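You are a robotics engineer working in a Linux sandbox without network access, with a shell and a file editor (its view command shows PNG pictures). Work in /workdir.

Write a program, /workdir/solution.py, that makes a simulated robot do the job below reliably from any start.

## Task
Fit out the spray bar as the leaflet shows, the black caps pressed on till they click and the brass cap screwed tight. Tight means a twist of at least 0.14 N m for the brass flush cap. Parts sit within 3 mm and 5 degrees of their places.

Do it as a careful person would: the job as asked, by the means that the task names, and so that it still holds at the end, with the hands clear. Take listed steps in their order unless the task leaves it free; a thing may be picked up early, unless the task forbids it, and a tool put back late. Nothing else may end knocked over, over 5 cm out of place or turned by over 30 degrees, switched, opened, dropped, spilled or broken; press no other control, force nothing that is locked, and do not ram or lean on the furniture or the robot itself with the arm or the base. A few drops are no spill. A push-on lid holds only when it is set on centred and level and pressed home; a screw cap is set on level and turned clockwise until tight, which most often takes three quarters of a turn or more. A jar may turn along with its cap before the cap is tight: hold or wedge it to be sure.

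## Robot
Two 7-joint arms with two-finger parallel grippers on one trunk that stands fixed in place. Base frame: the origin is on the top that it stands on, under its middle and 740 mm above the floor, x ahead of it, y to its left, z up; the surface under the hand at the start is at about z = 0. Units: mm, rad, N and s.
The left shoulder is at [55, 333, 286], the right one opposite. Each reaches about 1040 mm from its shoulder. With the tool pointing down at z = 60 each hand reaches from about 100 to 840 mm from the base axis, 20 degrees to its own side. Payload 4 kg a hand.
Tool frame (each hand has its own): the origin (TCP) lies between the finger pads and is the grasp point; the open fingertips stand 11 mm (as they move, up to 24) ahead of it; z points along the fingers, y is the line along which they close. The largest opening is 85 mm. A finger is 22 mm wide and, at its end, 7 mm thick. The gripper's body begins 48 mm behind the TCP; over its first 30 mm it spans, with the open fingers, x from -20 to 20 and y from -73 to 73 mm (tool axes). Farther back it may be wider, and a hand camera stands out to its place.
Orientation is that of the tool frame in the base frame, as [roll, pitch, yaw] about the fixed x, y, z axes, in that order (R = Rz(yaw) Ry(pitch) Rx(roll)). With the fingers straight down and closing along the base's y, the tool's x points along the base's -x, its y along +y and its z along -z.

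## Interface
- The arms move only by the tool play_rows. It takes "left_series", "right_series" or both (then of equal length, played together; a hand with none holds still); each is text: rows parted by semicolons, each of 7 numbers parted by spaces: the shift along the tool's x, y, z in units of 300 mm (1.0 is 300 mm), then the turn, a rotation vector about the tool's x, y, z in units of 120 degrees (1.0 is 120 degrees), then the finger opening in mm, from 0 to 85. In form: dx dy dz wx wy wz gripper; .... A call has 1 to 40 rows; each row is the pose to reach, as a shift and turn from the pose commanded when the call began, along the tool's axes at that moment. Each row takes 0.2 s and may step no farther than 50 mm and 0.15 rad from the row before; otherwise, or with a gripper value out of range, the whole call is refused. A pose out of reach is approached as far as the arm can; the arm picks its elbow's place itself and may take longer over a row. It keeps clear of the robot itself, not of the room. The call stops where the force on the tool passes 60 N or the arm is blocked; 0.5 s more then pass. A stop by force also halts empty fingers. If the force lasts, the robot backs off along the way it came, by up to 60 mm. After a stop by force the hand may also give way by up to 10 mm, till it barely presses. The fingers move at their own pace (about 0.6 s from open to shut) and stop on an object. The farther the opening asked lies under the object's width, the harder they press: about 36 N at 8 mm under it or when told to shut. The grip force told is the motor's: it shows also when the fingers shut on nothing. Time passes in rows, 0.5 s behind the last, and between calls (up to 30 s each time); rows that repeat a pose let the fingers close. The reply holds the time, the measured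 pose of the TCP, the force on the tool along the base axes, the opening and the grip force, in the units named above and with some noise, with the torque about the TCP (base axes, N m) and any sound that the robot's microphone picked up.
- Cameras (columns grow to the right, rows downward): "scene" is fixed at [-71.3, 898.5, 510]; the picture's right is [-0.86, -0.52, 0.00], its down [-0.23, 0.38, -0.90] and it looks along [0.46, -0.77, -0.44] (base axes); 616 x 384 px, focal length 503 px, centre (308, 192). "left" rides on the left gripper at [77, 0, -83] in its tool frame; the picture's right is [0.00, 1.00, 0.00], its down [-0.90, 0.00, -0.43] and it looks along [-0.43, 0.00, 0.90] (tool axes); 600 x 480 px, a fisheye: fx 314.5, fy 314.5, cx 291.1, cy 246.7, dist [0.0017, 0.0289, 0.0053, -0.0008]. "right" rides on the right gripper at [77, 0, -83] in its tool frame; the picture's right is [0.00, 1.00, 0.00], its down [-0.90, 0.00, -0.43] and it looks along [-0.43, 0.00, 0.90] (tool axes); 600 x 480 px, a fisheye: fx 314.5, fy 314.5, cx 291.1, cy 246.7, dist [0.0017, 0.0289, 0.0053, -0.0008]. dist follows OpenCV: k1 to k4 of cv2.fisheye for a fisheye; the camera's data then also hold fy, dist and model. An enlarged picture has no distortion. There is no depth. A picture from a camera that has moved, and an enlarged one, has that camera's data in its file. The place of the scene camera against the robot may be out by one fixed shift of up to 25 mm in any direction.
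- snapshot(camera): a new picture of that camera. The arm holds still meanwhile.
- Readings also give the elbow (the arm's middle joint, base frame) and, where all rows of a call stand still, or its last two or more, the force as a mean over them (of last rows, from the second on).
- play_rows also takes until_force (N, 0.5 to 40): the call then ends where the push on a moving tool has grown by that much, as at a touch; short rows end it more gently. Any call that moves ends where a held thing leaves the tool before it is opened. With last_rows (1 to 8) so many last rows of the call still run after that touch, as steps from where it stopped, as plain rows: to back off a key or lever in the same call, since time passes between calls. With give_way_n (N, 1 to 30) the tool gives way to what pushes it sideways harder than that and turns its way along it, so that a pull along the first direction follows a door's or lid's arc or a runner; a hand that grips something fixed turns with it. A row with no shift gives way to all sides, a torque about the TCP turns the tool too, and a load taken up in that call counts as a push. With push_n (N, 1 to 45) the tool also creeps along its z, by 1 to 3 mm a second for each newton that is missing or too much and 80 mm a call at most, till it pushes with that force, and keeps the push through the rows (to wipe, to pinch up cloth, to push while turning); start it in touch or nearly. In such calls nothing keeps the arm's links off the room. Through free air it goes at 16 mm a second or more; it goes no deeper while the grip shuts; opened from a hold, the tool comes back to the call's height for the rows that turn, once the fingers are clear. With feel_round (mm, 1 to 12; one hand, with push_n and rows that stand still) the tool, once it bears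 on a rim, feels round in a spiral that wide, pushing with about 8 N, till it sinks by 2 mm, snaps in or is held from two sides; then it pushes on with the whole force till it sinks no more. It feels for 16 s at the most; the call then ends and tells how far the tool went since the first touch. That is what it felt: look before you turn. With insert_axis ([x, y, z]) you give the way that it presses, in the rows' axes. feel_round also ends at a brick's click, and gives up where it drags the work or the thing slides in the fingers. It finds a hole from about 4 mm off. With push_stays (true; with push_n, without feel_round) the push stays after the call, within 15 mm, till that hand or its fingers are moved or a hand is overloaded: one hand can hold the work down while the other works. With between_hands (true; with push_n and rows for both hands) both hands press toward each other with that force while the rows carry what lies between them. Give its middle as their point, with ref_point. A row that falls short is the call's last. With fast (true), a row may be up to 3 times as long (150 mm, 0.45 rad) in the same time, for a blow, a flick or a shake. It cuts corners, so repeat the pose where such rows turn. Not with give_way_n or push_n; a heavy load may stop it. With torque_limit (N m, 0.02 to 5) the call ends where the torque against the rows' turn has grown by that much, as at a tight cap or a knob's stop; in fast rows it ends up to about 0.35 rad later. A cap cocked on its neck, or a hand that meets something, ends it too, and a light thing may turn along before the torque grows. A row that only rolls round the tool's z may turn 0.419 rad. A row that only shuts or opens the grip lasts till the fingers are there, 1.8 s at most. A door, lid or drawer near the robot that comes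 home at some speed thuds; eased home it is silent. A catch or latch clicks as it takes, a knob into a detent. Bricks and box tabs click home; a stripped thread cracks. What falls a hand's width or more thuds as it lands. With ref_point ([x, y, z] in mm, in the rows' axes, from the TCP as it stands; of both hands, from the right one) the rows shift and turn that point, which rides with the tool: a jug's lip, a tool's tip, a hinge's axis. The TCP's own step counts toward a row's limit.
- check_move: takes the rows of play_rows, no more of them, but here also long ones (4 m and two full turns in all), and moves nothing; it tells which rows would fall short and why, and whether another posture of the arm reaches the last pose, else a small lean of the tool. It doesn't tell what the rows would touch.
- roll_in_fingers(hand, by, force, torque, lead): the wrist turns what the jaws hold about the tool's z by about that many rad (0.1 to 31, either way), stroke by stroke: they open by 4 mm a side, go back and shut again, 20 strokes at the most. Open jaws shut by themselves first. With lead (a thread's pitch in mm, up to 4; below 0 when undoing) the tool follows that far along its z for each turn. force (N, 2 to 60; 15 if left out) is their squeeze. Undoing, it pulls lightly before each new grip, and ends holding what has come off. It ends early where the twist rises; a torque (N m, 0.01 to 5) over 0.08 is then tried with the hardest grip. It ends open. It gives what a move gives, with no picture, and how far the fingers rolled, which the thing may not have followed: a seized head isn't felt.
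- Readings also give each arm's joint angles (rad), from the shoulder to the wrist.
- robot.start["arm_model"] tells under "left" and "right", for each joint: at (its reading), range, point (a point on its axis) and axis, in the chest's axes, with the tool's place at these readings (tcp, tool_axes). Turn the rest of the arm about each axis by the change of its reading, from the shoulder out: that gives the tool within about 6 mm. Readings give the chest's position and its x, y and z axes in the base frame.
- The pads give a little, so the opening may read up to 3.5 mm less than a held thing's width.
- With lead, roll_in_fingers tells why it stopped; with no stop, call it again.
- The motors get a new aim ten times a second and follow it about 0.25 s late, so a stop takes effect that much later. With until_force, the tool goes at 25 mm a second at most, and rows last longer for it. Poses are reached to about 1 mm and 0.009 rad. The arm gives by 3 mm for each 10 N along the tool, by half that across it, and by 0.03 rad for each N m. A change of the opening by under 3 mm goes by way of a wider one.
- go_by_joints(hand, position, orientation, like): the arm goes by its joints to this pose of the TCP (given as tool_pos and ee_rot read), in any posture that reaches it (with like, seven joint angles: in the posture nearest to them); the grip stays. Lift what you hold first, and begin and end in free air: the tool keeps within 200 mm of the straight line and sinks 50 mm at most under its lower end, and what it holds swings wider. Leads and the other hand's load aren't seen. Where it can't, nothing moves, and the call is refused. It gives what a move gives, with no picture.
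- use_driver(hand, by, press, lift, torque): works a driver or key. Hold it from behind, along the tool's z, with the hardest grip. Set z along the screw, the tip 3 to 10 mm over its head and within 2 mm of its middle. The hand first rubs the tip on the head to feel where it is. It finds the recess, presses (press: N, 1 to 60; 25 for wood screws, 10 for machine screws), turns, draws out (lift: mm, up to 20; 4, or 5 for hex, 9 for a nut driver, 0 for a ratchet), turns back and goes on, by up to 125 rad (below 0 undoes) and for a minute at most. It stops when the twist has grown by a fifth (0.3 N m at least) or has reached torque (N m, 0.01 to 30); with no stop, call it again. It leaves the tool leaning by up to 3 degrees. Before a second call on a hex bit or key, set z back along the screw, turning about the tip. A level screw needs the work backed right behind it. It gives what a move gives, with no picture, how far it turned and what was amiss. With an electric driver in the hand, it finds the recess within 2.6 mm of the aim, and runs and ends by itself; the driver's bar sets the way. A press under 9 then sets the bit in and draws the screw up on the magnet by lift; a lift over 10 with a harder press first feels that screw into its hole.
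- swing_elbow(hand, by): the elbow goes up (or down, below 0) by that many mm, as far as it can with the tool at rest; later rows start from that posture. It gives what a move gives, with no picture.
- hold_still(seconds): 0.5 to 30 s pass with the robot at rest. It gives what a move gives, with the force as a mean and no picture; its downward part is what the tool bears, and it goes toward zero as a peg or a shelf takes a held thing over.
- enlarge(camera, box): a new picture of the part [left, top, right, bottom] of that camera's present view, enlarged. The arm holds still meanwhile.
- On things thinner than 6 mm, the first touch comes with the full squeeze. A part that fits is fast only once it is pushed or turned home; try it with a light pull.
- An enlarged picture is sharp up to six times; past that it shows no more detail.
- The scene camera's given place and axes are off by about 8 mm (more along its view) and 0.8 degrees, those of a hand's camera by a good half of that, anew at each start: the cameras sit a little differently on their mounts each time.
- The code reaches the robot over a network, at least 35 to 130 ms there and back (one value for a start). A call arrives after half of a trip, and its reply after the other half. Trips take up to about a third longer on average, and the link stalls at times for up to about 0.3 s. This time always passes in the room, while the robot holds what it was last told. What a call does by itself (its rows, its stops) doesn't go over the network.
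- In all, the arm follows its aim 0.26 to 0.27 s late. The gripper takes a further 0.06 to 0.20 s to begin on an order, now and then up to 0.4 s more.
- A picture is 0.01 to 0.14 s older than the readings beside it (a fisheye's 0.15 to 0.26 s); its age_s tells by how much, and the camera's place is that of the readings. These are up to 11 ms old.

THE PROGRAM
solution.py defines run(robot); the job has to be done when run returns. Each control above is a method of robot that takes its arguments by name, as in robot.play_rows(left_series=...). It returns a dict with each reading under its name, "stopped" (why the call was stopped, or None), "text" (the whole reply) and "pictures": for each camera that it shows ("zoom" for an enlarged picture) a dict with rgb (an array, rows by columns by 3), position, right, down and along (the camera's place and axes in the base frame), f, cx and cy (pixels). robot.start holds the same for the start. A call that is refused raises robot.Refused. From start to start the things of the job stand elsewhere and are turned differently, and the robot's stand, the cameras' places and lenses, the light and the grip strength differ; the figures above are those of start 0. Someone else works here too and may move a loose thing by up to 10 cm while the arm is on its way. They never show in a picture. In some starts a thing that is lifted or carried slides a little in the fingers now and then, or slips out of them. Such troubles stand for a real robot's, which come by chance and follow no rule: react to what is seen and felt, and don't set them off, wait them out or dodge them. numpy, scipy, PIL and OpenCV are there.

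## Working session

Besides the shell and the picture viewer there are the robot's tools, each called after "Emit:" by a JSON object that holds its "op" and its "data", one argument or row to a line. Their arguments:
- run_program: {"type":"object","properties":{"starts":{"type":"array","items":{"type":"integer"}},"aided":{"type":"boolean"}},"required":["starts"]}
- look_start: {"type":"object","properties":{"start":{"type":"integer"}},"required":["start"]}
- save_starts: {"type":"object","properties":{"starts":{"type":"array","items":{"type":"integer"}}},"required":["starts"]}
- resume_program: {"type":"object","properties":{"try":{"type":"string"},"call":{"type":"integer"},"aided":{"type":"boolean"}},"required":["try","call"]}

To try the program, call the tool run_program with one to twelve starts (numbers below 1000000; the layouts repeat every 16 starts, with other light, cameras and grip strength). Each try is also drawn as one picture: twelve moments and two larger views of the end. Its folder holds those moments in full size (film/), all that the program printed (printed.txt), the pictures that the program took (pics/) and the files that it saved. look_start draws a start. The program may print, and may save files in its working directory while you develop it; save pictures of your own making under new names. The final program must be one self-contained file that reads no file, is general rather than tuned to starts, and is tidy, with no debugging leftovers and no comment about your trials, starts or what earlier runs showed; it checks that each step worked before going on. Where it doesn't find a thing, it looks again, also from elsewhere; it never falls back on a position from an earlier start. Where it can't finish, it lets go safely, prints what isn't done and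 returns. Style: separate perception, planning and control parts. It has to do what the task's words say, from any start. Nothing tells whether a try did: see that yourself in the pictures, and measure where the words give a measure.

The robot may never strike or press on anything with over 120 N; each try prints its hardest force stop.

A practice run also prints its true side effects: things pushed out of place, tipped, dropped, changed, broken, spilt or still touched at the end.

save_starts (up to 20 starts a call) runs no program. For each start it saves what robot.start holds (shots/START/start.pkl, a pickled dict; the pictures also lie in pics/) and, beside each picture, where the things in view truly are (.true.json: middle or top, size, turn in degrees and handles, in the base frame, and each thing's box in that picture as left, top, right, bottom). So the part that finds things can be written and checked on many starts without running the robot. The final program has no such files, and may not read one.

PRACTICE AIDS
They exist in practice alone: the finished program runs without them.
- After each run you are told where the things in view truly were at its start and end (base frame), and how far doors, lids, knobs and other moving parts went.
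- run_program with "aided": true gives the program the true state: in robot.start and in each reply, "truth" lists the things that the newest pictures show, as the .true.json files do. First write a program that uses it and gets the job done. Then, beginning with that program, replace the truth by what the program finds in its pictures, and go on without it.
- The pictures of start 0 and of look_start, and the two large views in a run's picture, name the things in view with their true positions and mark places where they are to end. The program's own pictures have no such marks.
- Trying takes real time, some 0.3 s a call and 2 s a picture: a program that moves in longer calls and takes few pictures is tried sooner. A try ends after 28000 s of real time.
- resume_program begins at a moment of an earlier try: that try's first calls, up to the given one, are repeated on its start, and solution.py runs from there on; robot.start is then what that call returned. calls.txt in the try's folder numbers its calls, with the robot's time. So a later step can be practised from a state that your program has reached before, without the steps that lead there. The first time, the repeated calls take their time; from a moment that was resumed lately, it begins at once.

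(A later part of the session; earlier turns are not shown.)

View /workdir/view/a.png

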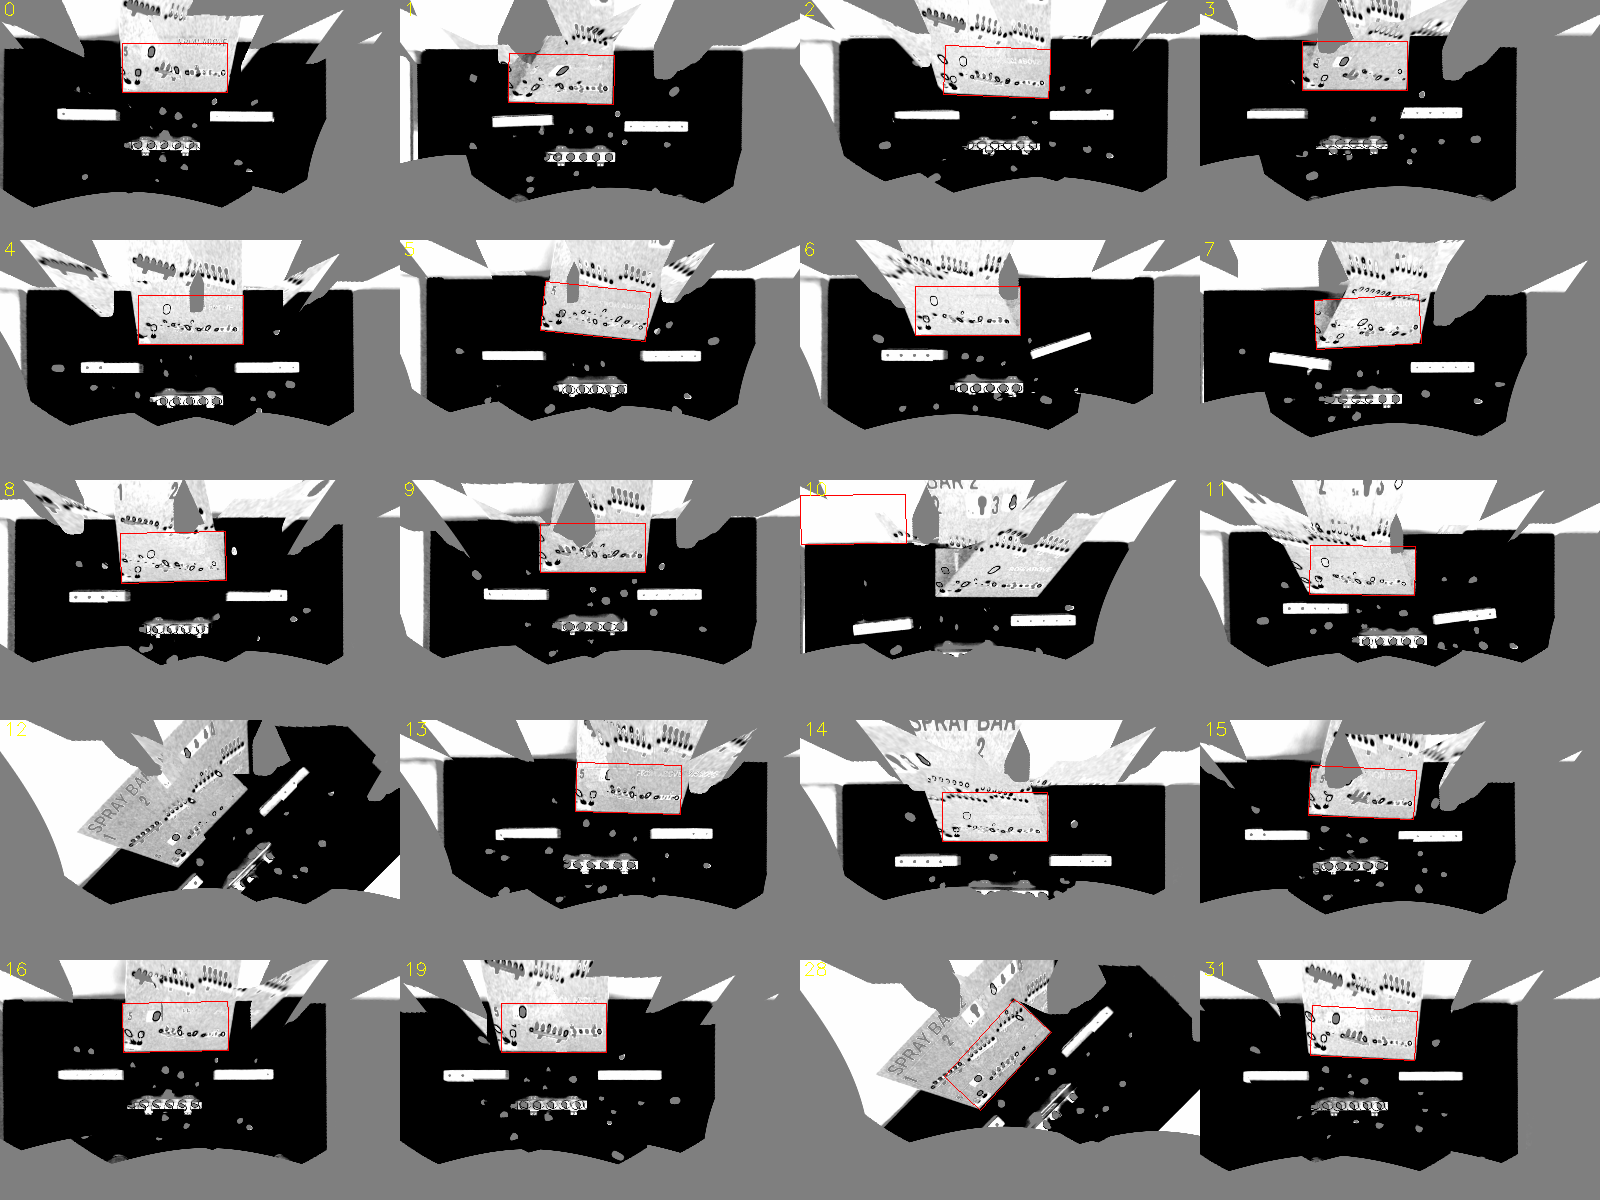

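```bash
cd /workdir && ls && wc -l src/*.py dev/*.py && cat src/1_geometry.py
```

```text
dev
pics
runs
shots
solution.py
src
start0
view
   257 src/1_geometry.py
   770 src/2_perception.py
   440 src/3_planning.py
   584 src/4_control.py
    74 dev/base.py
    46 dev/cal1.py
    58 dev/cal2.py
    52 dev/cal3.py
    20 dev/col.py
    21 dev/e1.py
    53 dev/e2.py
    25 dev/e3.py
    65 dev/e4.py
    64 dev/geo.py
    18 dev/lib.py
    16 dev/mont.py
     8 dev/show.py
    24 dev/t1.py
    26 dev/t2.py
    13 dev/t3.py
    69 dev/trace.py
     8 dev/x_survey.py
  2711 total
"""Fits out the spray bar: strainers, nozzle tips, black quick caps and the brass flush cap.

The file has four parts: the geometry of the things, perception, planning and control.
Lengths are in mm and angles in rad, in the base frame unless a name says otherwise.
"""
import heapq
from collections import namedtuple
from functools import cached_property, lru_cache

import cv2
import numpy as np
from scipy.optimize import least_squares
from scipy.spatial import ConvexHull
from scipy.spatial.transform import Rotation

# ======================================================================================
# Geometry: the parts, the bar, the things around it and the hand
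# ======================================================================================

UP = np.array([0.0, 0.0, 1.0])
SIDE = {"left": 1.0, "right": -1.0}


def unit(v):
    return v / (np.linalg.norm(v, axis=-1, keepdims=True) + 1e-12)


def wrap(angle):
    return (angle + np.pi) % (2 * np.pi) - np.pi


def turn(vector):
    return Rotation.from_rotvec(vector).as_matrix()


def about_z(angle):
    c, s = np.cos(angle), np.sin(angle)
    return np.array([[c, -s, 0], [s, c, 0], [0, 0, 1]])


def level(angle):
    """The horizontal unit vector with this bearing."""
    return np.array([np.cos(angle), np.sin(angle), 0.0])


def frame_along(axis):
    """A rotation whose z column is the axis."""
    x = unit(np.cross([0, 1, 0] if abs(axis[1]) < 0.9 else [1, 0, 0], axis))
    return np.column_stack([x, np.cross(axis, x), axis])


def lathe(profile, count=36):
    """Points on the circles (radius, height) about the z axis."""
    a = np.arange(count) * 2 * np.pi / count
    return np.vstack([np.c_[r * np.cos(a), r * np.sin(a), np.full(count, h)] for r, h in profile])


def corners(xs, ys, zs):
    return np.array([[x, y, z] for x in xs for y in ys for z in zs], float)


class Solid:
    """A convex body, grown by a margin. Its distance is never more than the true one."""

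    def __init__(self, vertices, margin=0.0):
        self.vertices = np.asarray(vertices, float)
        self.planes = np.unique(ConvexHull(self.vertices).equations.round(6), axis=0) - [0, 0, 0, margin]
        self.low, self.high = self.vertices.min(0) - margin, self.vertices.max(0) + margin

    def distance(self, points):
        return (points @ self.planes[:, :3].T + self.planes[:, 3]).max(1)


class Shape:
    """A turned part, with heights counted from the end that points down when it is fitted.

    pieces: convex profiles of (radius, height); the first `plain` ones lack the part's colour.
    bores: (radius, from, to). rims: circles that show as edges. bands: (radius, from, to) where
    the fingers should hold it; by spare_bands it can be turned over but not fitted.
    lying: the slope of its axis and the height of its middle when it lies on its side.
    """

    def __init__(self, pieces, bores, rims, bands, lying, plain=0, spare_bands=()):
        self.pieces = [lathe(p) for p in pieces]
        self.coloured = self.pieces[plain:]
        self.profile = np.array([point for p in pieces for point in p], float)
        self.radius, self.length = self.profile.max(0)
        self.bores, self.rims, self.lying = bores, rims, lying
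        self.bands, self.spare_bands = bands, list(spare_bands)

    def contains(self, points):
        r, h = np.hypot(points[..., 0], points[..., 1]), points[..., 2]
        inside = r < np.interp(h, self.profile[:, 1], self.profile[:, 0], left=0, right=0) - 0.2
        for radius, low, high in self.bores:
            inside &= ~((r < radius + 0.2) & (h >= low) & (h <= high))
        return inside


STRAINER = Shape(
    pieces=[[(5.0, 0), (6.2, 1.8), (6.2, 19)], [(10, 19), (10, 28.5), (9.5, 29)]], plain=1,
    bores=[(5.0, 10, 29), (6.0, 28.2, 29)], rims=[(10, 19), (9.6, 29), (6, 29), (5, 28), (5, 0)],
    bands=[(10, 20, 29)], spare_bands=[(6.2, 2, 17)], lying=(0.19, 9.0))
TIP = Shape(
    pieces=[[(3.7, 0), (4.7, 1.2), (4.7, 6)], [(10, 6), (10, 9)], [(6.5, 9), (6.5, 22.5), (5, 25.7)]],
    bores=[(1.8, 20, 26)], rims=[(10, 6), (10, 9), (5, 25.7), (1.8, 25.7), (3.7, 0)],
    bands=[(6.5, 11, 22.5), (10, 6, 9)], lying=(-0.26, 8.7))
QUICK_CAP = Shape(
    pieces=[[(14.3, 0), (15, 4), (15, 21), (13.5, 26)]],
    bores=[(10.8, 0, 23), (7, 23, 26)], rims=[(13.5, 26), (7, 26), (14.3, 0), (10.8, 0)],
    bands=[(15, 7, 22)], lying=(0.0, 15.0))
FLUSH_CAP = Shape(
    pieces=[[(13, 0), (13.3, 2), (13.3, 19.5), (12.4, 21)]],
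    bores=[(8, 0, 17), (9, 0, 1)], rims=[(12.4, 21), (13, 0), (9, 0), (8, 1)],
    bands=[(13.3, 5, 19.5)], lying=(0.0, 13.3))

SHAPES = {"strainer": STRAINER, "red tip": TIP, "blue tip": TIP, "yellow tip": TIP,
          "black cap": QUICK_CAP, "brass cap": FLUSH_CAP}

# The leaflet's steps: which part goes on which port, counted from the inlet.
STEPS = [
    {port: "strainer" for port in range(5)},
    dict(enumerate(["red tip", "blue tip", "yellow tip", "blue tip", "red tip"])),
    {port: "black cap" for port in range(5)},
    {5: "brass cap"},
]
FLUSH_PORT = 5
TIGHT_TWIST = 0.14

# Heights over the table: the top of what a part goes on to, its foot when it has been set on,
# and its foot when it has been pressed or screwed home.
Seat = namedtuple("Seat", "entry rest home")
SEATS = {STRAINER: Seat(63.4, 44.4, 44.4), TIP: Seat(73.4, 67.2, 67.2),
         QUICK_CAP: Seat(93.0, 55.3, 54.0), FLUSH_CAP: Seat(66.0, 59.0, 54.0)}


class Part:
    """One part, given by the middle of its foot and the axis from there to its top."""

    def __init__(self, kind, foot, axis=UP):
        self.kind, self.shape = kind, SHAPES[kind]
        self.foot, self.axis = np.array(foot, float), unit(np.array(axis, float))

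    @property
    def middle(self):
        return self.foot + self.axis * self.shape.length / 2

    def place(self, local):
        return local @ frame_along(self.axis).T + self.foot

    def moved(self, rotation, shift):
        return Part(self.kind, rotation @ self.foot + shift, rotation @ self.axis)

    def lowest(self):
        return self.place(np.vstack(self.shape.pieces))[:, 2].min()

    @cached_property
    def solid(self):
        r = self.shape.radius
        return Solid(self.place(lathe([(r, 0), (r, self.shape.length)], 12)), 0.5)


def resting_poses(kind, spot, bearings):
    """The ways in which a part can rest on the table with its middle over the spot."""
    shape = SHAPES[kind]
    slope, height = shape.lying
    ways = [(UP, shape.length / 2), (-UP, shape.length / 2)]
    ways += [(level(a) * np.cos(slope) + UP * np.sin(slope), height) for a in bearings]
    return [Part(kind, np.r_[spot[:2], z] - axis * shape.length / 2, axis) for axis, z in ways]


class Bar:
    """The spray bar, given by its middle and the bearing from its inlet to its flush port."""

    PITCH, PORT_TOP = 46.0, 63.4
    PORT_RIMS = [(10.5, -0.5), (10.0, 0), (7.5, 0), (6.5, -1)]

    def __init__(self, x, y, bearing):
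        self.origin, self.bearing = np.array([x, y, 0.0]), bearing

    def place(self, local):
        return local @ about_z(self.bearing).T + self.origin

    def port(self, index, z=PORT_TOP):
        return self.place(np.array([(index - 2.5) * self.PITCH, 0, z]))

    def seated(self, kind, index):
        return Part(kind, self.port(index, SEATS[SHAPES[kind]].home))

    @cached_property
    def body(self):
        return Solid(self.place(corners((-138, 138), (-17, 17), (0, 48))))

    @cached_property
    def inlet(self):
        return Solid(self.place(corners((-166, -138), (-11, 11), (20, 44))))

    @cached_property
    def feet(self):
        return [Solid(self.place(corners((x - 16, x + 16), (-41, 41), (0, 6)))) for x in (-80, 80)]

    @cached_property
    def ports(self):
        return [Solid(lathe([(14, 48), (14, 53), (10.5, 64)], 12) + self.port(k, 0)) for k in range(6)]


RACK_SIZE = (240.0, 40.0, 24.0)
LEAFLET_WIDTH = 420.0


def rack_solid(x, y, bearing):
    length, width, height = RACK_SIZE
    box = corners((-length / 2, length / 2), (-width / 2, width / 2), (0, height))
    return Solid(box @ about_z(bearing).T + [x, y, 0], 1.5)


def leaflet_solid(x, y, bearing):
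    """The leaflet on its stand, from the middle of its front edge; it leans away along its own y."""
    section = [(-2, 0), (125, 268), (150, 268), (195, 0)]
    wedge = np.array([[s * LEAFLET_WIDTH / 2, d, z] for s in (-1, 1) for d, z in section])
    return Solid(wedge @ about_z(bearing).T + [x, y, 0], 6.0)


def wall_solid(x, y, bearing):
    """The space well behind the leaflet, where the table ends."""
    return Solid(corners((-1500, 1500), (260, 600), (0, 1200)) @ about_z(bearing).T + [x, y, 0])


SHOULDERS = {hand: np.array([60.0, 330.0 * side, 286.0]) for hand, side in SIDE.items()}
ROBOT_SOLIDS = [Solid(lathe([(48, 0), (48, 130)], 12))] + [
    Solid(lathe([(radius, low), (radius, high)], 12) + shoulder * [1, 1, 0])
    for shoulder in SHOULDERS.values() for radius, low, high in ((48, 0, 200), (62, 200, 350))]

# The hand camera's place and axes (right, down, along) in the tool frame, as drawn.
CAMERA_PLACE = np.array([77.0, 0.0, -82.7])
CAMERA_AXES = np.array([[0, 1, 0], [-0.9028, 0, -0.43], [-0.43, 0, 0.9028]]).T
PAD_HALF_WIDTH, PAD_LENGTH = 11.0, 37.0


def fingertip(opening):
    """How far the fingertips stand ahead of the TCP; they swing on links of 57 mm."""
    return np.sqrt(57.0 ** 2 - (opening / 2 - 5.3) ** 2) - 32.7


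def finger_blocks(opening):
    """Pads, finger backs and links of both fingers as sets of eight corners in the tool frame."""
    y, z = opening / 2, fingertip(opening)
    one = [corners((-11, 11), (y, y + 7.5), (z - PAD_LENGTH - 3, z)),
           np.vstack([corners((-8, 8), (y + 7, y + 14), (z - 6,)), corners((-8, 8), (y + 7, y + 17.5), (z - 14,))]),
           corners((-9, 9), (y + 7, y + 18), (z - 40, z - 14)),
           np.vstack([corners((-19, 19), (y - 1, y + 26), (z - 38,)), corners((-19, 19), (y - 4, y + 42), (z - 56,))]),
           np.vstack([corners((-20, 20), (y - 4, y + 42), (z - 56,)), corners((-20, 20), (5, 72), (-70,))])]
    return one + [block * [1, -1, 1] for block in one]


PALM = corners((-20, 20), (-70, 70), (-100, -48))
HAND_BLOCKS = [PALM, corners((-38, 38), (-42, 42), (-150, -75)), corners((40, 100), (-22, 22), (-135, -72)),
               corners((-62, 78), (-44, 44), (-230, -120)), corners((-46, 46), (-46, 46), (-355, -230))]
```

```bash
cd /workdir && cat src/2_perception.py | head -420
```

```text
# ======================================================================================
# Perception: cameras, colours, the bar, the things around it and the parts
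# ======================================================================================

def ramp(values, zero, one):
    return np.clip((values - zero) / (one - zero), 0, 1).astype(np.float32)


# How much a pixel looks like a thing, from log red/green (a), log green/blue (b) and log
# brightness (l), each taken against the table's.
LOOKS = {
    "strainer": lambda a, b, l: ramp(a, -0.2, -0.5) * ramp(b, -0.3, -0.1),
    "red tip": lambda a, b, l: ramp(a, 0.25, 0.7),
    "blue tip": lambda a, b, l: ramp(0.55 * a + 0.84 * b, -0.45, -0.75),
    "yellow tip": lambda a, b, l: ramp(b, 0.25, 0.7) * ramp(a, -0.3, -0.1),
    "brass cap": lambda a, b, l: ramp(b, 0.15, 0.45) * ramp(a, -0.3, -0.1),
    "black cap": lambda a, b, l: np.maximum(ramp(l, -0.55, -0.95), ramp(l, -0.1, -0.4) * ramp(b, -0.2, -0.35))
    * ramp(np.hypot(a, b), 0.75, 0.55),
    "white": lambda a, b, l: ramp(b, -0.08, -0.18) * ramp(l, -0.6, -0.3) * ramp(a, -0.4, -0.25),
    "table": lambda a, b, l: ramp(np.hypot(a, b), 0.2, 0.1) * ramp(l, -1.0, -0.7),
}
YELLOW_BEYOND_BRASS = 0.83


def log_colours(rgb):
    r, g, b = cv2.split(np.log(cv2.GaussianBlur(rgb.astype(np.float32), (0, 0), 0.8) + 4))
    return np.dstack([r - g, g - b, g])


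def sample(image, pixels, outside=0.0):
    """The image's values at pixels of shape (..., 2)."""
    flat = np.asarray(pixels, np.float32).reshape(-1, 2)
    grid = np.vstack([flat, np.zeros((-len(flat) % 512 or 512, 2), np.float32)]).reshape(-1, 512, 2)
    values = cv2.remap(image, grid, None, cv2.INTER_LINEAR, borderValue=(outside,) * 4)
    return values.reshape(-1, *image.shape[2:])[:len(flat)].reshape(*np.shape(pixels)[:-1], *image.shape[2:])


class Camera:
    """What is learnt about a hand camera: how it sits on its mount and how it sees the table."""

    def __init__(self, picture):
        self.lens = {key: picture[key] for key in ("f", "fy", "cx", "cy", "dist", "model") if key in picture}
        self.size = np.array(picture["rgb"].shape[1::-1])
        self.mount = np.zeros(6)
        self.table_tints = []

    def learn_table(self, rgb):
        """Takes the commonest colour of a wide picture from above for the table's."""
        colours = log_colours(rgb)[:len(rgb) // 2:3, ::3].reshape(-1, 3)
        colours = colours[colours[:, 2] > np.percentile(colours[:, 2], 30)]
        tint = np.array([np.median(colours[:, 0]), np.percentile(colours[:, 1], 70)])
        for _ in range(4):
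            tint = np.median(colours[np.linalg.norm(colours[:, :2] - tint, axis=1) < 0.1, :2], axis=0)
        self.table_tints.append(tint)

    def sight(self, position, rotation):
        """The geometry of the wide picture that it would take from this pose of the tool."""
        right, down, along = (rotation @ CAMERA_AXES).T
        return Sight(dict(self.lens, position=position + rotation @ CAMERA_PLACE,
                          right=right, down=down, along=along), self.mount)


class Sight:
    """The geometry of one picture, corrected for how the camera sits on its mount."""

    def __init__(self, picture, mount):
        u, _, vt = np.linalg.svd(np.column_stack([picture[k] for k in ("right", "down", "along")]))
        self.given_axes, self.given_place = u @ vt, np.array(picture["position"], float)
        self.focal = np.array([picture["f"], picture.get("fy", picture["f"])])
        self.centre = np.array([picture["cx"], picture["cy"]]) - 0.5
        self.dist = np.array(picture["dist"]) if picture.get("model") == "fisheye" else None
        self.tool_rotation = self.given_axes @ CAMERA_AXES.T
        self.tool_position = self.given_place - self.tool_rotation @ CAMERA_PLACE
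        self.remount(mount)

    def remount(self, mount):
        self.place = self.given_place + self.given_axes @ mount[:3]
        self.axes = self.given_axes @ turn(mount[3:])

    def _bend(self, angle):
        return 1 + sum(k * angle ** (2 * i + 2) for i, k in enumerate(self.dist))

    def project(self, points):
        q = (points - self.place) @ self.axes
        if self.dist is None:
            return self.centre + self.focal * q[..., :2] / np.maximum(q[..., 2:], 1.0)
        r = np.linalg.norm(q[..., :2], axis=-1, keepdims=True) + 1e-9
        angle = np.minimum(np.arctan2(r, q[..., 2:]), 1.6)
        return self.centre + self.focal * q[..., :2] * angle * self._bend(angle) / r

    def rays(self, pixels):
        q = (pixels - self.centre) / self.focal
        if self.dist is None:
            return unit(np.concatenate([q, np.ones_like(q[..., :1])], -1)) @ self.axes.T
        angle = bent = np.linalg.norm(q, axis=-1, keepdims=True) + 1e-12
        for _ in range(10):
            angle = bent / self._bend(angle)
        return np.concatenate([q * np.sin(angle) / bent, np.cos(angle)], -1) @ self.axes.T

    def on_plane(self, pixels, z):
        rays = self.rays(pixels)
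        return self.place + rays * (z - self.place[2]) / np.minimum(rays[..., 2:], -1e-3)

    def scale(self, point):
        """Pixels per mm at the point."""
        return self.focal[0] / np.linalg.norm(point - self.place)

    def in_tool(self, points):
        return (points - self.tool_position) @ self.tool_rotation


class View(Sight):
    """A picture from a hand camera."""

    def __init__(self, picture, camera, opening):
        super().__init__(picture, camera.mount)
        self.rgb, self.opening = picture["rgb"], opening
        self.size = np.array(self.rgb.shape[1::-1])
        self.tone = np.log(cv2.GaussianBlur(self.rgb.astype(np.float32), (0, 0), 0.7) + 14)
        colours = log_colours(self.rgb)
        tint = np.median(camera.table_tints, axis=0)
        on_table = np.linalg.norm(colours[..., :2] - tint, axis=2) < 0.1
        brightness = np.percentile(colours[on_table, 2] if on_table.mean() > 0.1 else colours[..., 2], 70)
        self.colours = colours - np.r_[tint, brightness].astype(np.float32)
        self._looks = {}

    @cached_property
    def fingers(self):
        return self.hand_cover().astype(np.float32)

    def looks(self, kind):
        if kind not in self._looks:
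            self._looks[kind] = LOOKS[kind](*cv2.split(self.colours))
        return self._looks[kind]

    def within(self, pixels, margin=0):
        return np.all((pixels >= margin) & (pixels <= self.size - 1 - margin), axis=-1)

    def cover(self, bodies, grow=0):
        """The pixels that convex bodies, given by their corners, take up."""
        mask = np.zeros(self.rgb.shape[:2], np.uint8)
        for body in bodies:
            if self.dist is None:
                parts = [body]
            else:
                # Straight edges bend in a fisheye, so the body is drawn as many small cells.
                parts = [body] if np.ptp(body, axis=0).max() < 70 else split_body(body)
            for points in parts:
                if ((points - self.place) @ self.axes[:, 2]).max() > 0:
                    pixels = np.clip(self.project(points), -3000, 3000)
                    cv2.fillConvexPoly(mask, cv2.convexHull(pixels.round().astype(np.int32)), 1)
        return cv2.dilate(mask, disc(grow)) > 0

    def hand_cover(self, grow=0):
        blocks = finger_blocks(self.opening) + [PALM]
        return self.cover([b @ self.tool_rotation.T + self.tool_position for b in blocks], grow)

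    def open_pixels(self, bodies=(), grow=3):
        """The pixels that show neither the hand, nor the lens's dark corners, nor these bodies."""
        rows, columns = np.indices(self.rgb.shape[:2])
        lit = np.hypot(columns - self.centre[0], rows - self.centre[1]) < 1.1 * self.focal[0]
        return lit & ~self.hand_cover(12) & ~self.cover(bodies, grow)


def disc(radius):
    size = 2 * int(round(radius)) + 1
    return cv2.getStructuringElement(cv2.MORPH_ELLIPSE, (size, size))


def split_body(vertices, pieces=6):
    """Small triangles that make up the surface of a convex body."""
    steps = [(i, j) for i in range(pieces) for j in range(pieces - i)]
    cells = np.array([[(i, j), (i + 1, j), (i, j + 1)] for i, j in steps]
                     + [[(i + 1, j + 1), (i + 1, j), (i, j + 1)] for i, j in steps if i + j < pieces - 1]) / pieces
    return [a + cell @ [b - a, c - a] for a, b, c in vertices[ConvexHull(vertices).simplices] for cell in cells]


# ---- The bar, the racks and the leaflet, found in plan views ----

class Plan:
    """A grid over the table on to which pictures are laid."""

    CELL = 4.0
    XS, YS = np.arange(-60, 900, CELL), np.arange(-800, 800, CELL)

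    @classmethod
    def lay(cls, view, image, z):
        x, y = np.meshgrid(cls.XS, cls.YS, indexing="ij")
        return sample(image.astype(np.float32), view.project(np.dstack([x, y, np.full(x.shape, z)])))

    @classmethod
    def white_in_all(cls, views, z):
        """+1 where every view that sees a cell shows white there, -1 where one shows the table."""
        white, table = 0, 0
        for view in views:
            seen = view.open_pixels()
            white = np.maximum(white, cls.lay(view, view.looks("white") * seen, z))
            table = np.maximum(table, cls.lay(view, view.looks("table") * seen, z))
        return white * (1 - table) - table

    @classmethod
    def best_match(cls, plan, patches, bearings):
        """The pose (x, y, bearing) at which a pattern fits the plan best, and its score up to 1.

        The pattern is made of rectangles (x0, x1, y0, y1, weight) in the thing's own axes.
        """
        points, weights = [], []
        for x0, x1, y0, y1, weight in patches:
            grid = corners(np.linspace(x0, x1, int((x1 - x0) / 3) + 2), np.linspace(y0, y1, int((y1 - y0) / 3) + 2), (0,))
            points.append(grid)
            weights.append(np.full(len(grid), weight / len(grid)))
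        points, weights = np.vstack(points), np.concatenate(weights)
        weights /= np.abs(weights).sum()
        half = int(np.linalg.norm(points, axis=1).max() / cls.CELL) + 1
        best, start = -np.inf, None
        for bearing in bearings:
            kernel = np.zeros((2 * half + 1, 2 * half + 1), np.float32)
            cells = np.round(points @ about_z(bearing).T / cls.CELL).astype(int) + half
            np.add.at(kernel, (cells[:, 0], cells[:, 1]), weights)
            _, score, _, (j, i) = cv2.minMaxLoc(cv2.filter2D(plan, -1, kernel, borderType=cv2.BORDER_CONSTANT))
            if score > best:
                best, start = score, np.array([cls.XS[i], cls.YS[j], bearing])

        def score_at(pose):
            at = (points @ about_z(pose[2]).T)[:, :2] + pose[:2] - [cls.XS[0], cls.YS[0]]
            return sample(plan, at[:, ::-1] / cls.CELL) @ weights

        for step in (2.0, 1.0, 1.0, 0.5):
            start = max((start + d * step * [1, 1, 0.008] for d in corners(*[(-1, 0, 1)] * 3)), key=score_at)
        return start, score_at(start)


HALF_TURN = np.radians(np.arange(0, 180, 3))


def find_bar(views):
    """The bar from its row of six brass ports, or None. Its two ends are not told apart yet."""
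    patches = []
    for x in (np.arange(6) - 2.5) * Bar.PITCH:
        patches += [(x - 9, x + 9, -9, 9, 1.0), (x - 9, x + 9, 22, 26, -0.25), (x - 9, x + 9, -26, -22, -0.25)]
    patches += [(x - 4, x + 4, -9, 9, -0.5) for x in (np.arange(5) - 2) * Bar.PITCH]
    found = []
    for view in views:
        brass = cv2.morphologyEx(view.looks("brass cap"), cv2.MORPH_CLOSE, disc(5))
        plan = Plan.lay(view, (2 * brass - 1) * view.open_pixels(), 56)
        found.append(Plan.best_match(plan, patches, HALF_TURN))
    pose, score = max(found, key=lambda f: f[1])
    return Bar(*pose) if score > 0.6 else None


def find_leaflet(views):
    """The pose of the leaflet's front edge, or None."""
    half = LEAFLET_WIDTH / 2
    patches = [(-half + 2, half - 2, 2, 14, 1.5), (-half + 20, half - 20, 14, 110, 1.0), (-half, half, -14, -2, -1.5)]
    for a, b in ((half + 2, half + 14), (-half - 14, -half - 2)):
        patches += [(a, b, 0, 20, -0.5), (a - np.sign(a) * 14, b - np.sign(a) * 14, 2, 20, 0.5)]
    pose, score = Plan.best_match(Plan.white_in_all(views, 2), patches, np.radians(np.arange(-180, 1, 2)))
    return pose if score > 0.6 else None


def find_racks(views, others):
    """The poses of the white racks, apart from the other solids."""
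    length, width, height = RACK_SIZE
    x, y = length / 2, width / 2
    patches = [(-x + 2, x - 2, -y + 2, y - 2, 2.0), (-x, x, y + 2, y + 10, -1.0), (-x, x, -y - 10, -y - 2, -1.0),
               (x + 2, x + 10, -y, y, -0.3), (-x - 10, -x - 2, -y, y, -0.3)]
    plan = Plan.white_in_all(views, height)
    cells = corners(Plan.XS, Plan.YS, (height - 1,))
    racks, taken = [], list(others)
    for _ in range(3):
        for solid in taken:
            plan[solid.distance(cells).reshape(plan.shape) < 3] = 0
        pose, score = Plan.best_match(plan, patches, HALF_TURN)
        if score < 0.55:
            break
        racks.append(pose)
        taken = [rack_solid(*pose)]
    return racks


def has_moved(view, surface, hidden_by):
    """Whether the table shows at points that lay on a white thing."""
    pixels = view.project(surface)
    seen = sample(view.open_pixels(hidden_by).astype(np.float32), pixels) > 0.99
    seen &= unit(surface - view.place)[:, 2] < -0.55
    return seen.sum() >= 8 and sample(view.looks("table"), pixels[seen]).mean() > 0.3


# ---- Calibrating a hand camera on the bar's ports ----

def port_scores(view, centre, shifts):
    """How well the rims of a port at the centre, shifted in the picture, lie on edges."""
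    grey = view.tone[..., :2].mean(2)
    slope = np.dstack([cv2.Sobel(grey, -1, 1, 0), cv2.Sobel(grey, -1, 0, 1)])
    total = 0
    for rim in Bar.PORT_RIMS:
        pixels = view.project(lathe([rim], 48) + centre)
        across = unit((np.roll(pixels, 1, 0) - np.roll(pixels, -1, 0))[:, ::-1] * [1, -1])
        total = total + np.sqrt(np.abs((sample(slope, pixels + shifts[:, None]) * across).sum(2))).mean(1)
    return total


def shift_grid(reach, step):
    steps = np.arange(-reach, reach + 1e-6, step)
    return corners(steps, steps, (0,))[:, :2]


def ports_in_view(view, bar, ports):
    outlines = {k: view.project(lathe([(11, 0)], 12) + bar.port(k)) for k in ports}
    return [k for k, pixels in outlines.items()
            if view.within(pixels, 4).all() and sample(view.fingers, pixels).max() == 0]


def measure_ports(view, bar, ports, reach):
    """{port: (pixel of its middle, strength of its rims)} for the ports in view."""
    ports = ports_in_view(view, bar, ports)
    if not ports:
        return {}
    scale = view.scale(bar.port(ports[len(ports) // 2]))
    shifts = shift_grid(reach * scale, 0.4 * scale)
    scores = {k: port_scores(view, bar.port(k), shifts) for k in ports}
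    side = int(round(np.sqrt(len(shifts))))
    together = sum(cv2.dilate(s.reshape(side, side), disc(3)).ravel() for s in scores.values())
    near = np.linalg.norm(shifts - shifts[together.argmax()], axis=1) < 2.5 * scale
    found = {}
    for k in ports:
        fine = shifts[near][scores[k][near].argmax()] + shift_grid(0.4 * scale, 0.05 * scale)
        strengths = port_scores(view, bar.port(k), fine)
        found[k] = (view.project(bar.port(k)) + fine[strengths.argmax()], strengths.max())
    return found


def bore_depth(view, bar, port):
    """How much darker a port's middle is than its top ring; the flush port has no bore."""
    middle = sample(view.tone[..., 1], view.project(lathe([(1, -3), (3, -3)], 12) + bar.port(port)))
    ring = sample(view.tone[..., 1], view.project(lathe([(8.7, 0)], 24) + bar.port(port)))
    return np.median(ring) - np.median(middle)


def orient_bar(view, bar):
    """The bar with its inlet and its flush port told apart, from a view of all of it."""
    found = measure_ports(view, bar, range(1, 5), 14)
    if found:
        shift = np.mean([view.on_plane(pixel, Bar.PORT_TOP) - bar.port(k) for k, (pixel, _) in found.items()], axis=0)
        bar = Bar(*(bar.origin + shift)[:2], bar.bearing)
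    if bore_depth(view, bar, 5) > bore_depth(view, bar, 0):
        bar = Bar(*bar.origin[:2], bar.bearing + np.pi)
    return bar


def calibrate(views, bar, ports):
    """The camera's mount, the bar as this arm finds it, and the usual misfit in mm."""
    spread = np.array([4, 4, 10, 0.01, 0.01, 0.01])
    guess = np.r_[np.zeros(6), bar.origin[:2], bar.bearing]

    def misfits(x, marks):
        for view in views:
            view.remount(x[:6])
        centres = [Bar(*x[6:]).port(k) for k in range(6)]
        errors = [(v.project(centres[k]) - pixel) / v.scale(centres[k]) for v, k, pixel in marks]
        return np.r_[np.ravel(errors), 0.2 * x[:6] / spread]

    misfit = np.inf
    for reach, tolerance in ((16, 1.0), (5, 0.4), (1.6, 0.25)):
        misfits(guess, [])
        marks = [(view, k, pixel) for view in views
                 for k, (pixel, _) in measure_ports(view, Bar(*guess[6:]), ports, reach).items()]
        if len({id(mark[0]) for mark in marks}) < 3:
            return np.zeros(6), bar, np.inf
        fit = least_squares(misfits, guess, args=(marks,), loss="soft_l1", f_scale=tolerance, x_scale="jac")
        guess, misfit = fit.x, np.percentile(np.abs(fit.fun[:-6]), 80)
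    return guess[:6], Bar(*guess[6:]), misfit


# ---- Spotting parts in wide pictures ----

def blobs(mask):
    count, labels, stats, centres = cv2.connectedComponentsWithStats(mask.astype(np.uint8))
    return [(labels == i, centres[i], stats[i, cv2.CC_STAT_AREA]) for i in range(1, count)
            if stats[i, cv2.CC_STAT_AREA] >= 12]


def spot_parts(view, usable):
    """Parts among the pixels usable for their kind, each taken to stand upright on the table."""
    found = []

    def note(kind, pixel, height):
        spot = view.on_plane(pixel, height)
        around = view.project(lathe([(30, 0), (45, 0), (60, 0)], 24) + spot * [1, 1, 0])
        on_table = sample(view.looks("table"), around).mean() > 0.2
        if on_table and unit(spot - view.place)[2] < -0.45 and spot[0] > -40:
            found.append(Part(kind, spot * [1, 1, 0]))

    for kind in ("strainer", "red tip", "blue tip", "brass cap"):
        whole = cv2.morphologyEx(view.looks(kind), cv2.MORPH_CLOSE, disc(1)) > 0.5
        for blob, pixel, area in blobs(whole & usable[kind]):
            area = area / view.scale(view.on_plane(pixel, 15)) ** 2
            if not 90 < area < 1400:
                continue
            if kind == "brass cap" and np.percentile(view.colours[blob, 1], 75) > YELLOW_BEYOND_BRASS:
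                note("yellow tip", pixel, 12)
            else:
                note(kind, pixel, 23 if kind == "strainer" else 12)

    # A black cap is the core of a dark patch that is as thick as a cap and no larger.
    dark = (view.looks("black cap") > 0.5) & usable["black cap"]
    depth = cv2.distanceTransform(cv2.morphologyEx(dark.astype(np.uint8), cv2.MORPH_CLOSE, disc(1)), cv2.DIST_L2, 5)
    rows, columns = np.nonzero(depth > 2)
    reach = np.linalg.norm(view.on_plane(np.c_[columns, rows].astype(float), 13) - view.place, axis=1)
    thickness = np.zeros(depth.shape, np.float32)
    thickness[rows, columns] = depth[rows, columns] * reach / view.focal[0]
    for blob, _, area in blobs(cv2.dilate((thickness > 10).astype(np.uint8), disc(2))):
        core = np.argwhere(blob & (thickness > 0.85 * thickness[blob].max()))[:, ::-1].mean(0)
        if thickness[blob].max() < 23 and area / view.scale(view.on_plane(core, 13)) ** 2 < 1500:
            note("black cap", core, 13)
    return found
```

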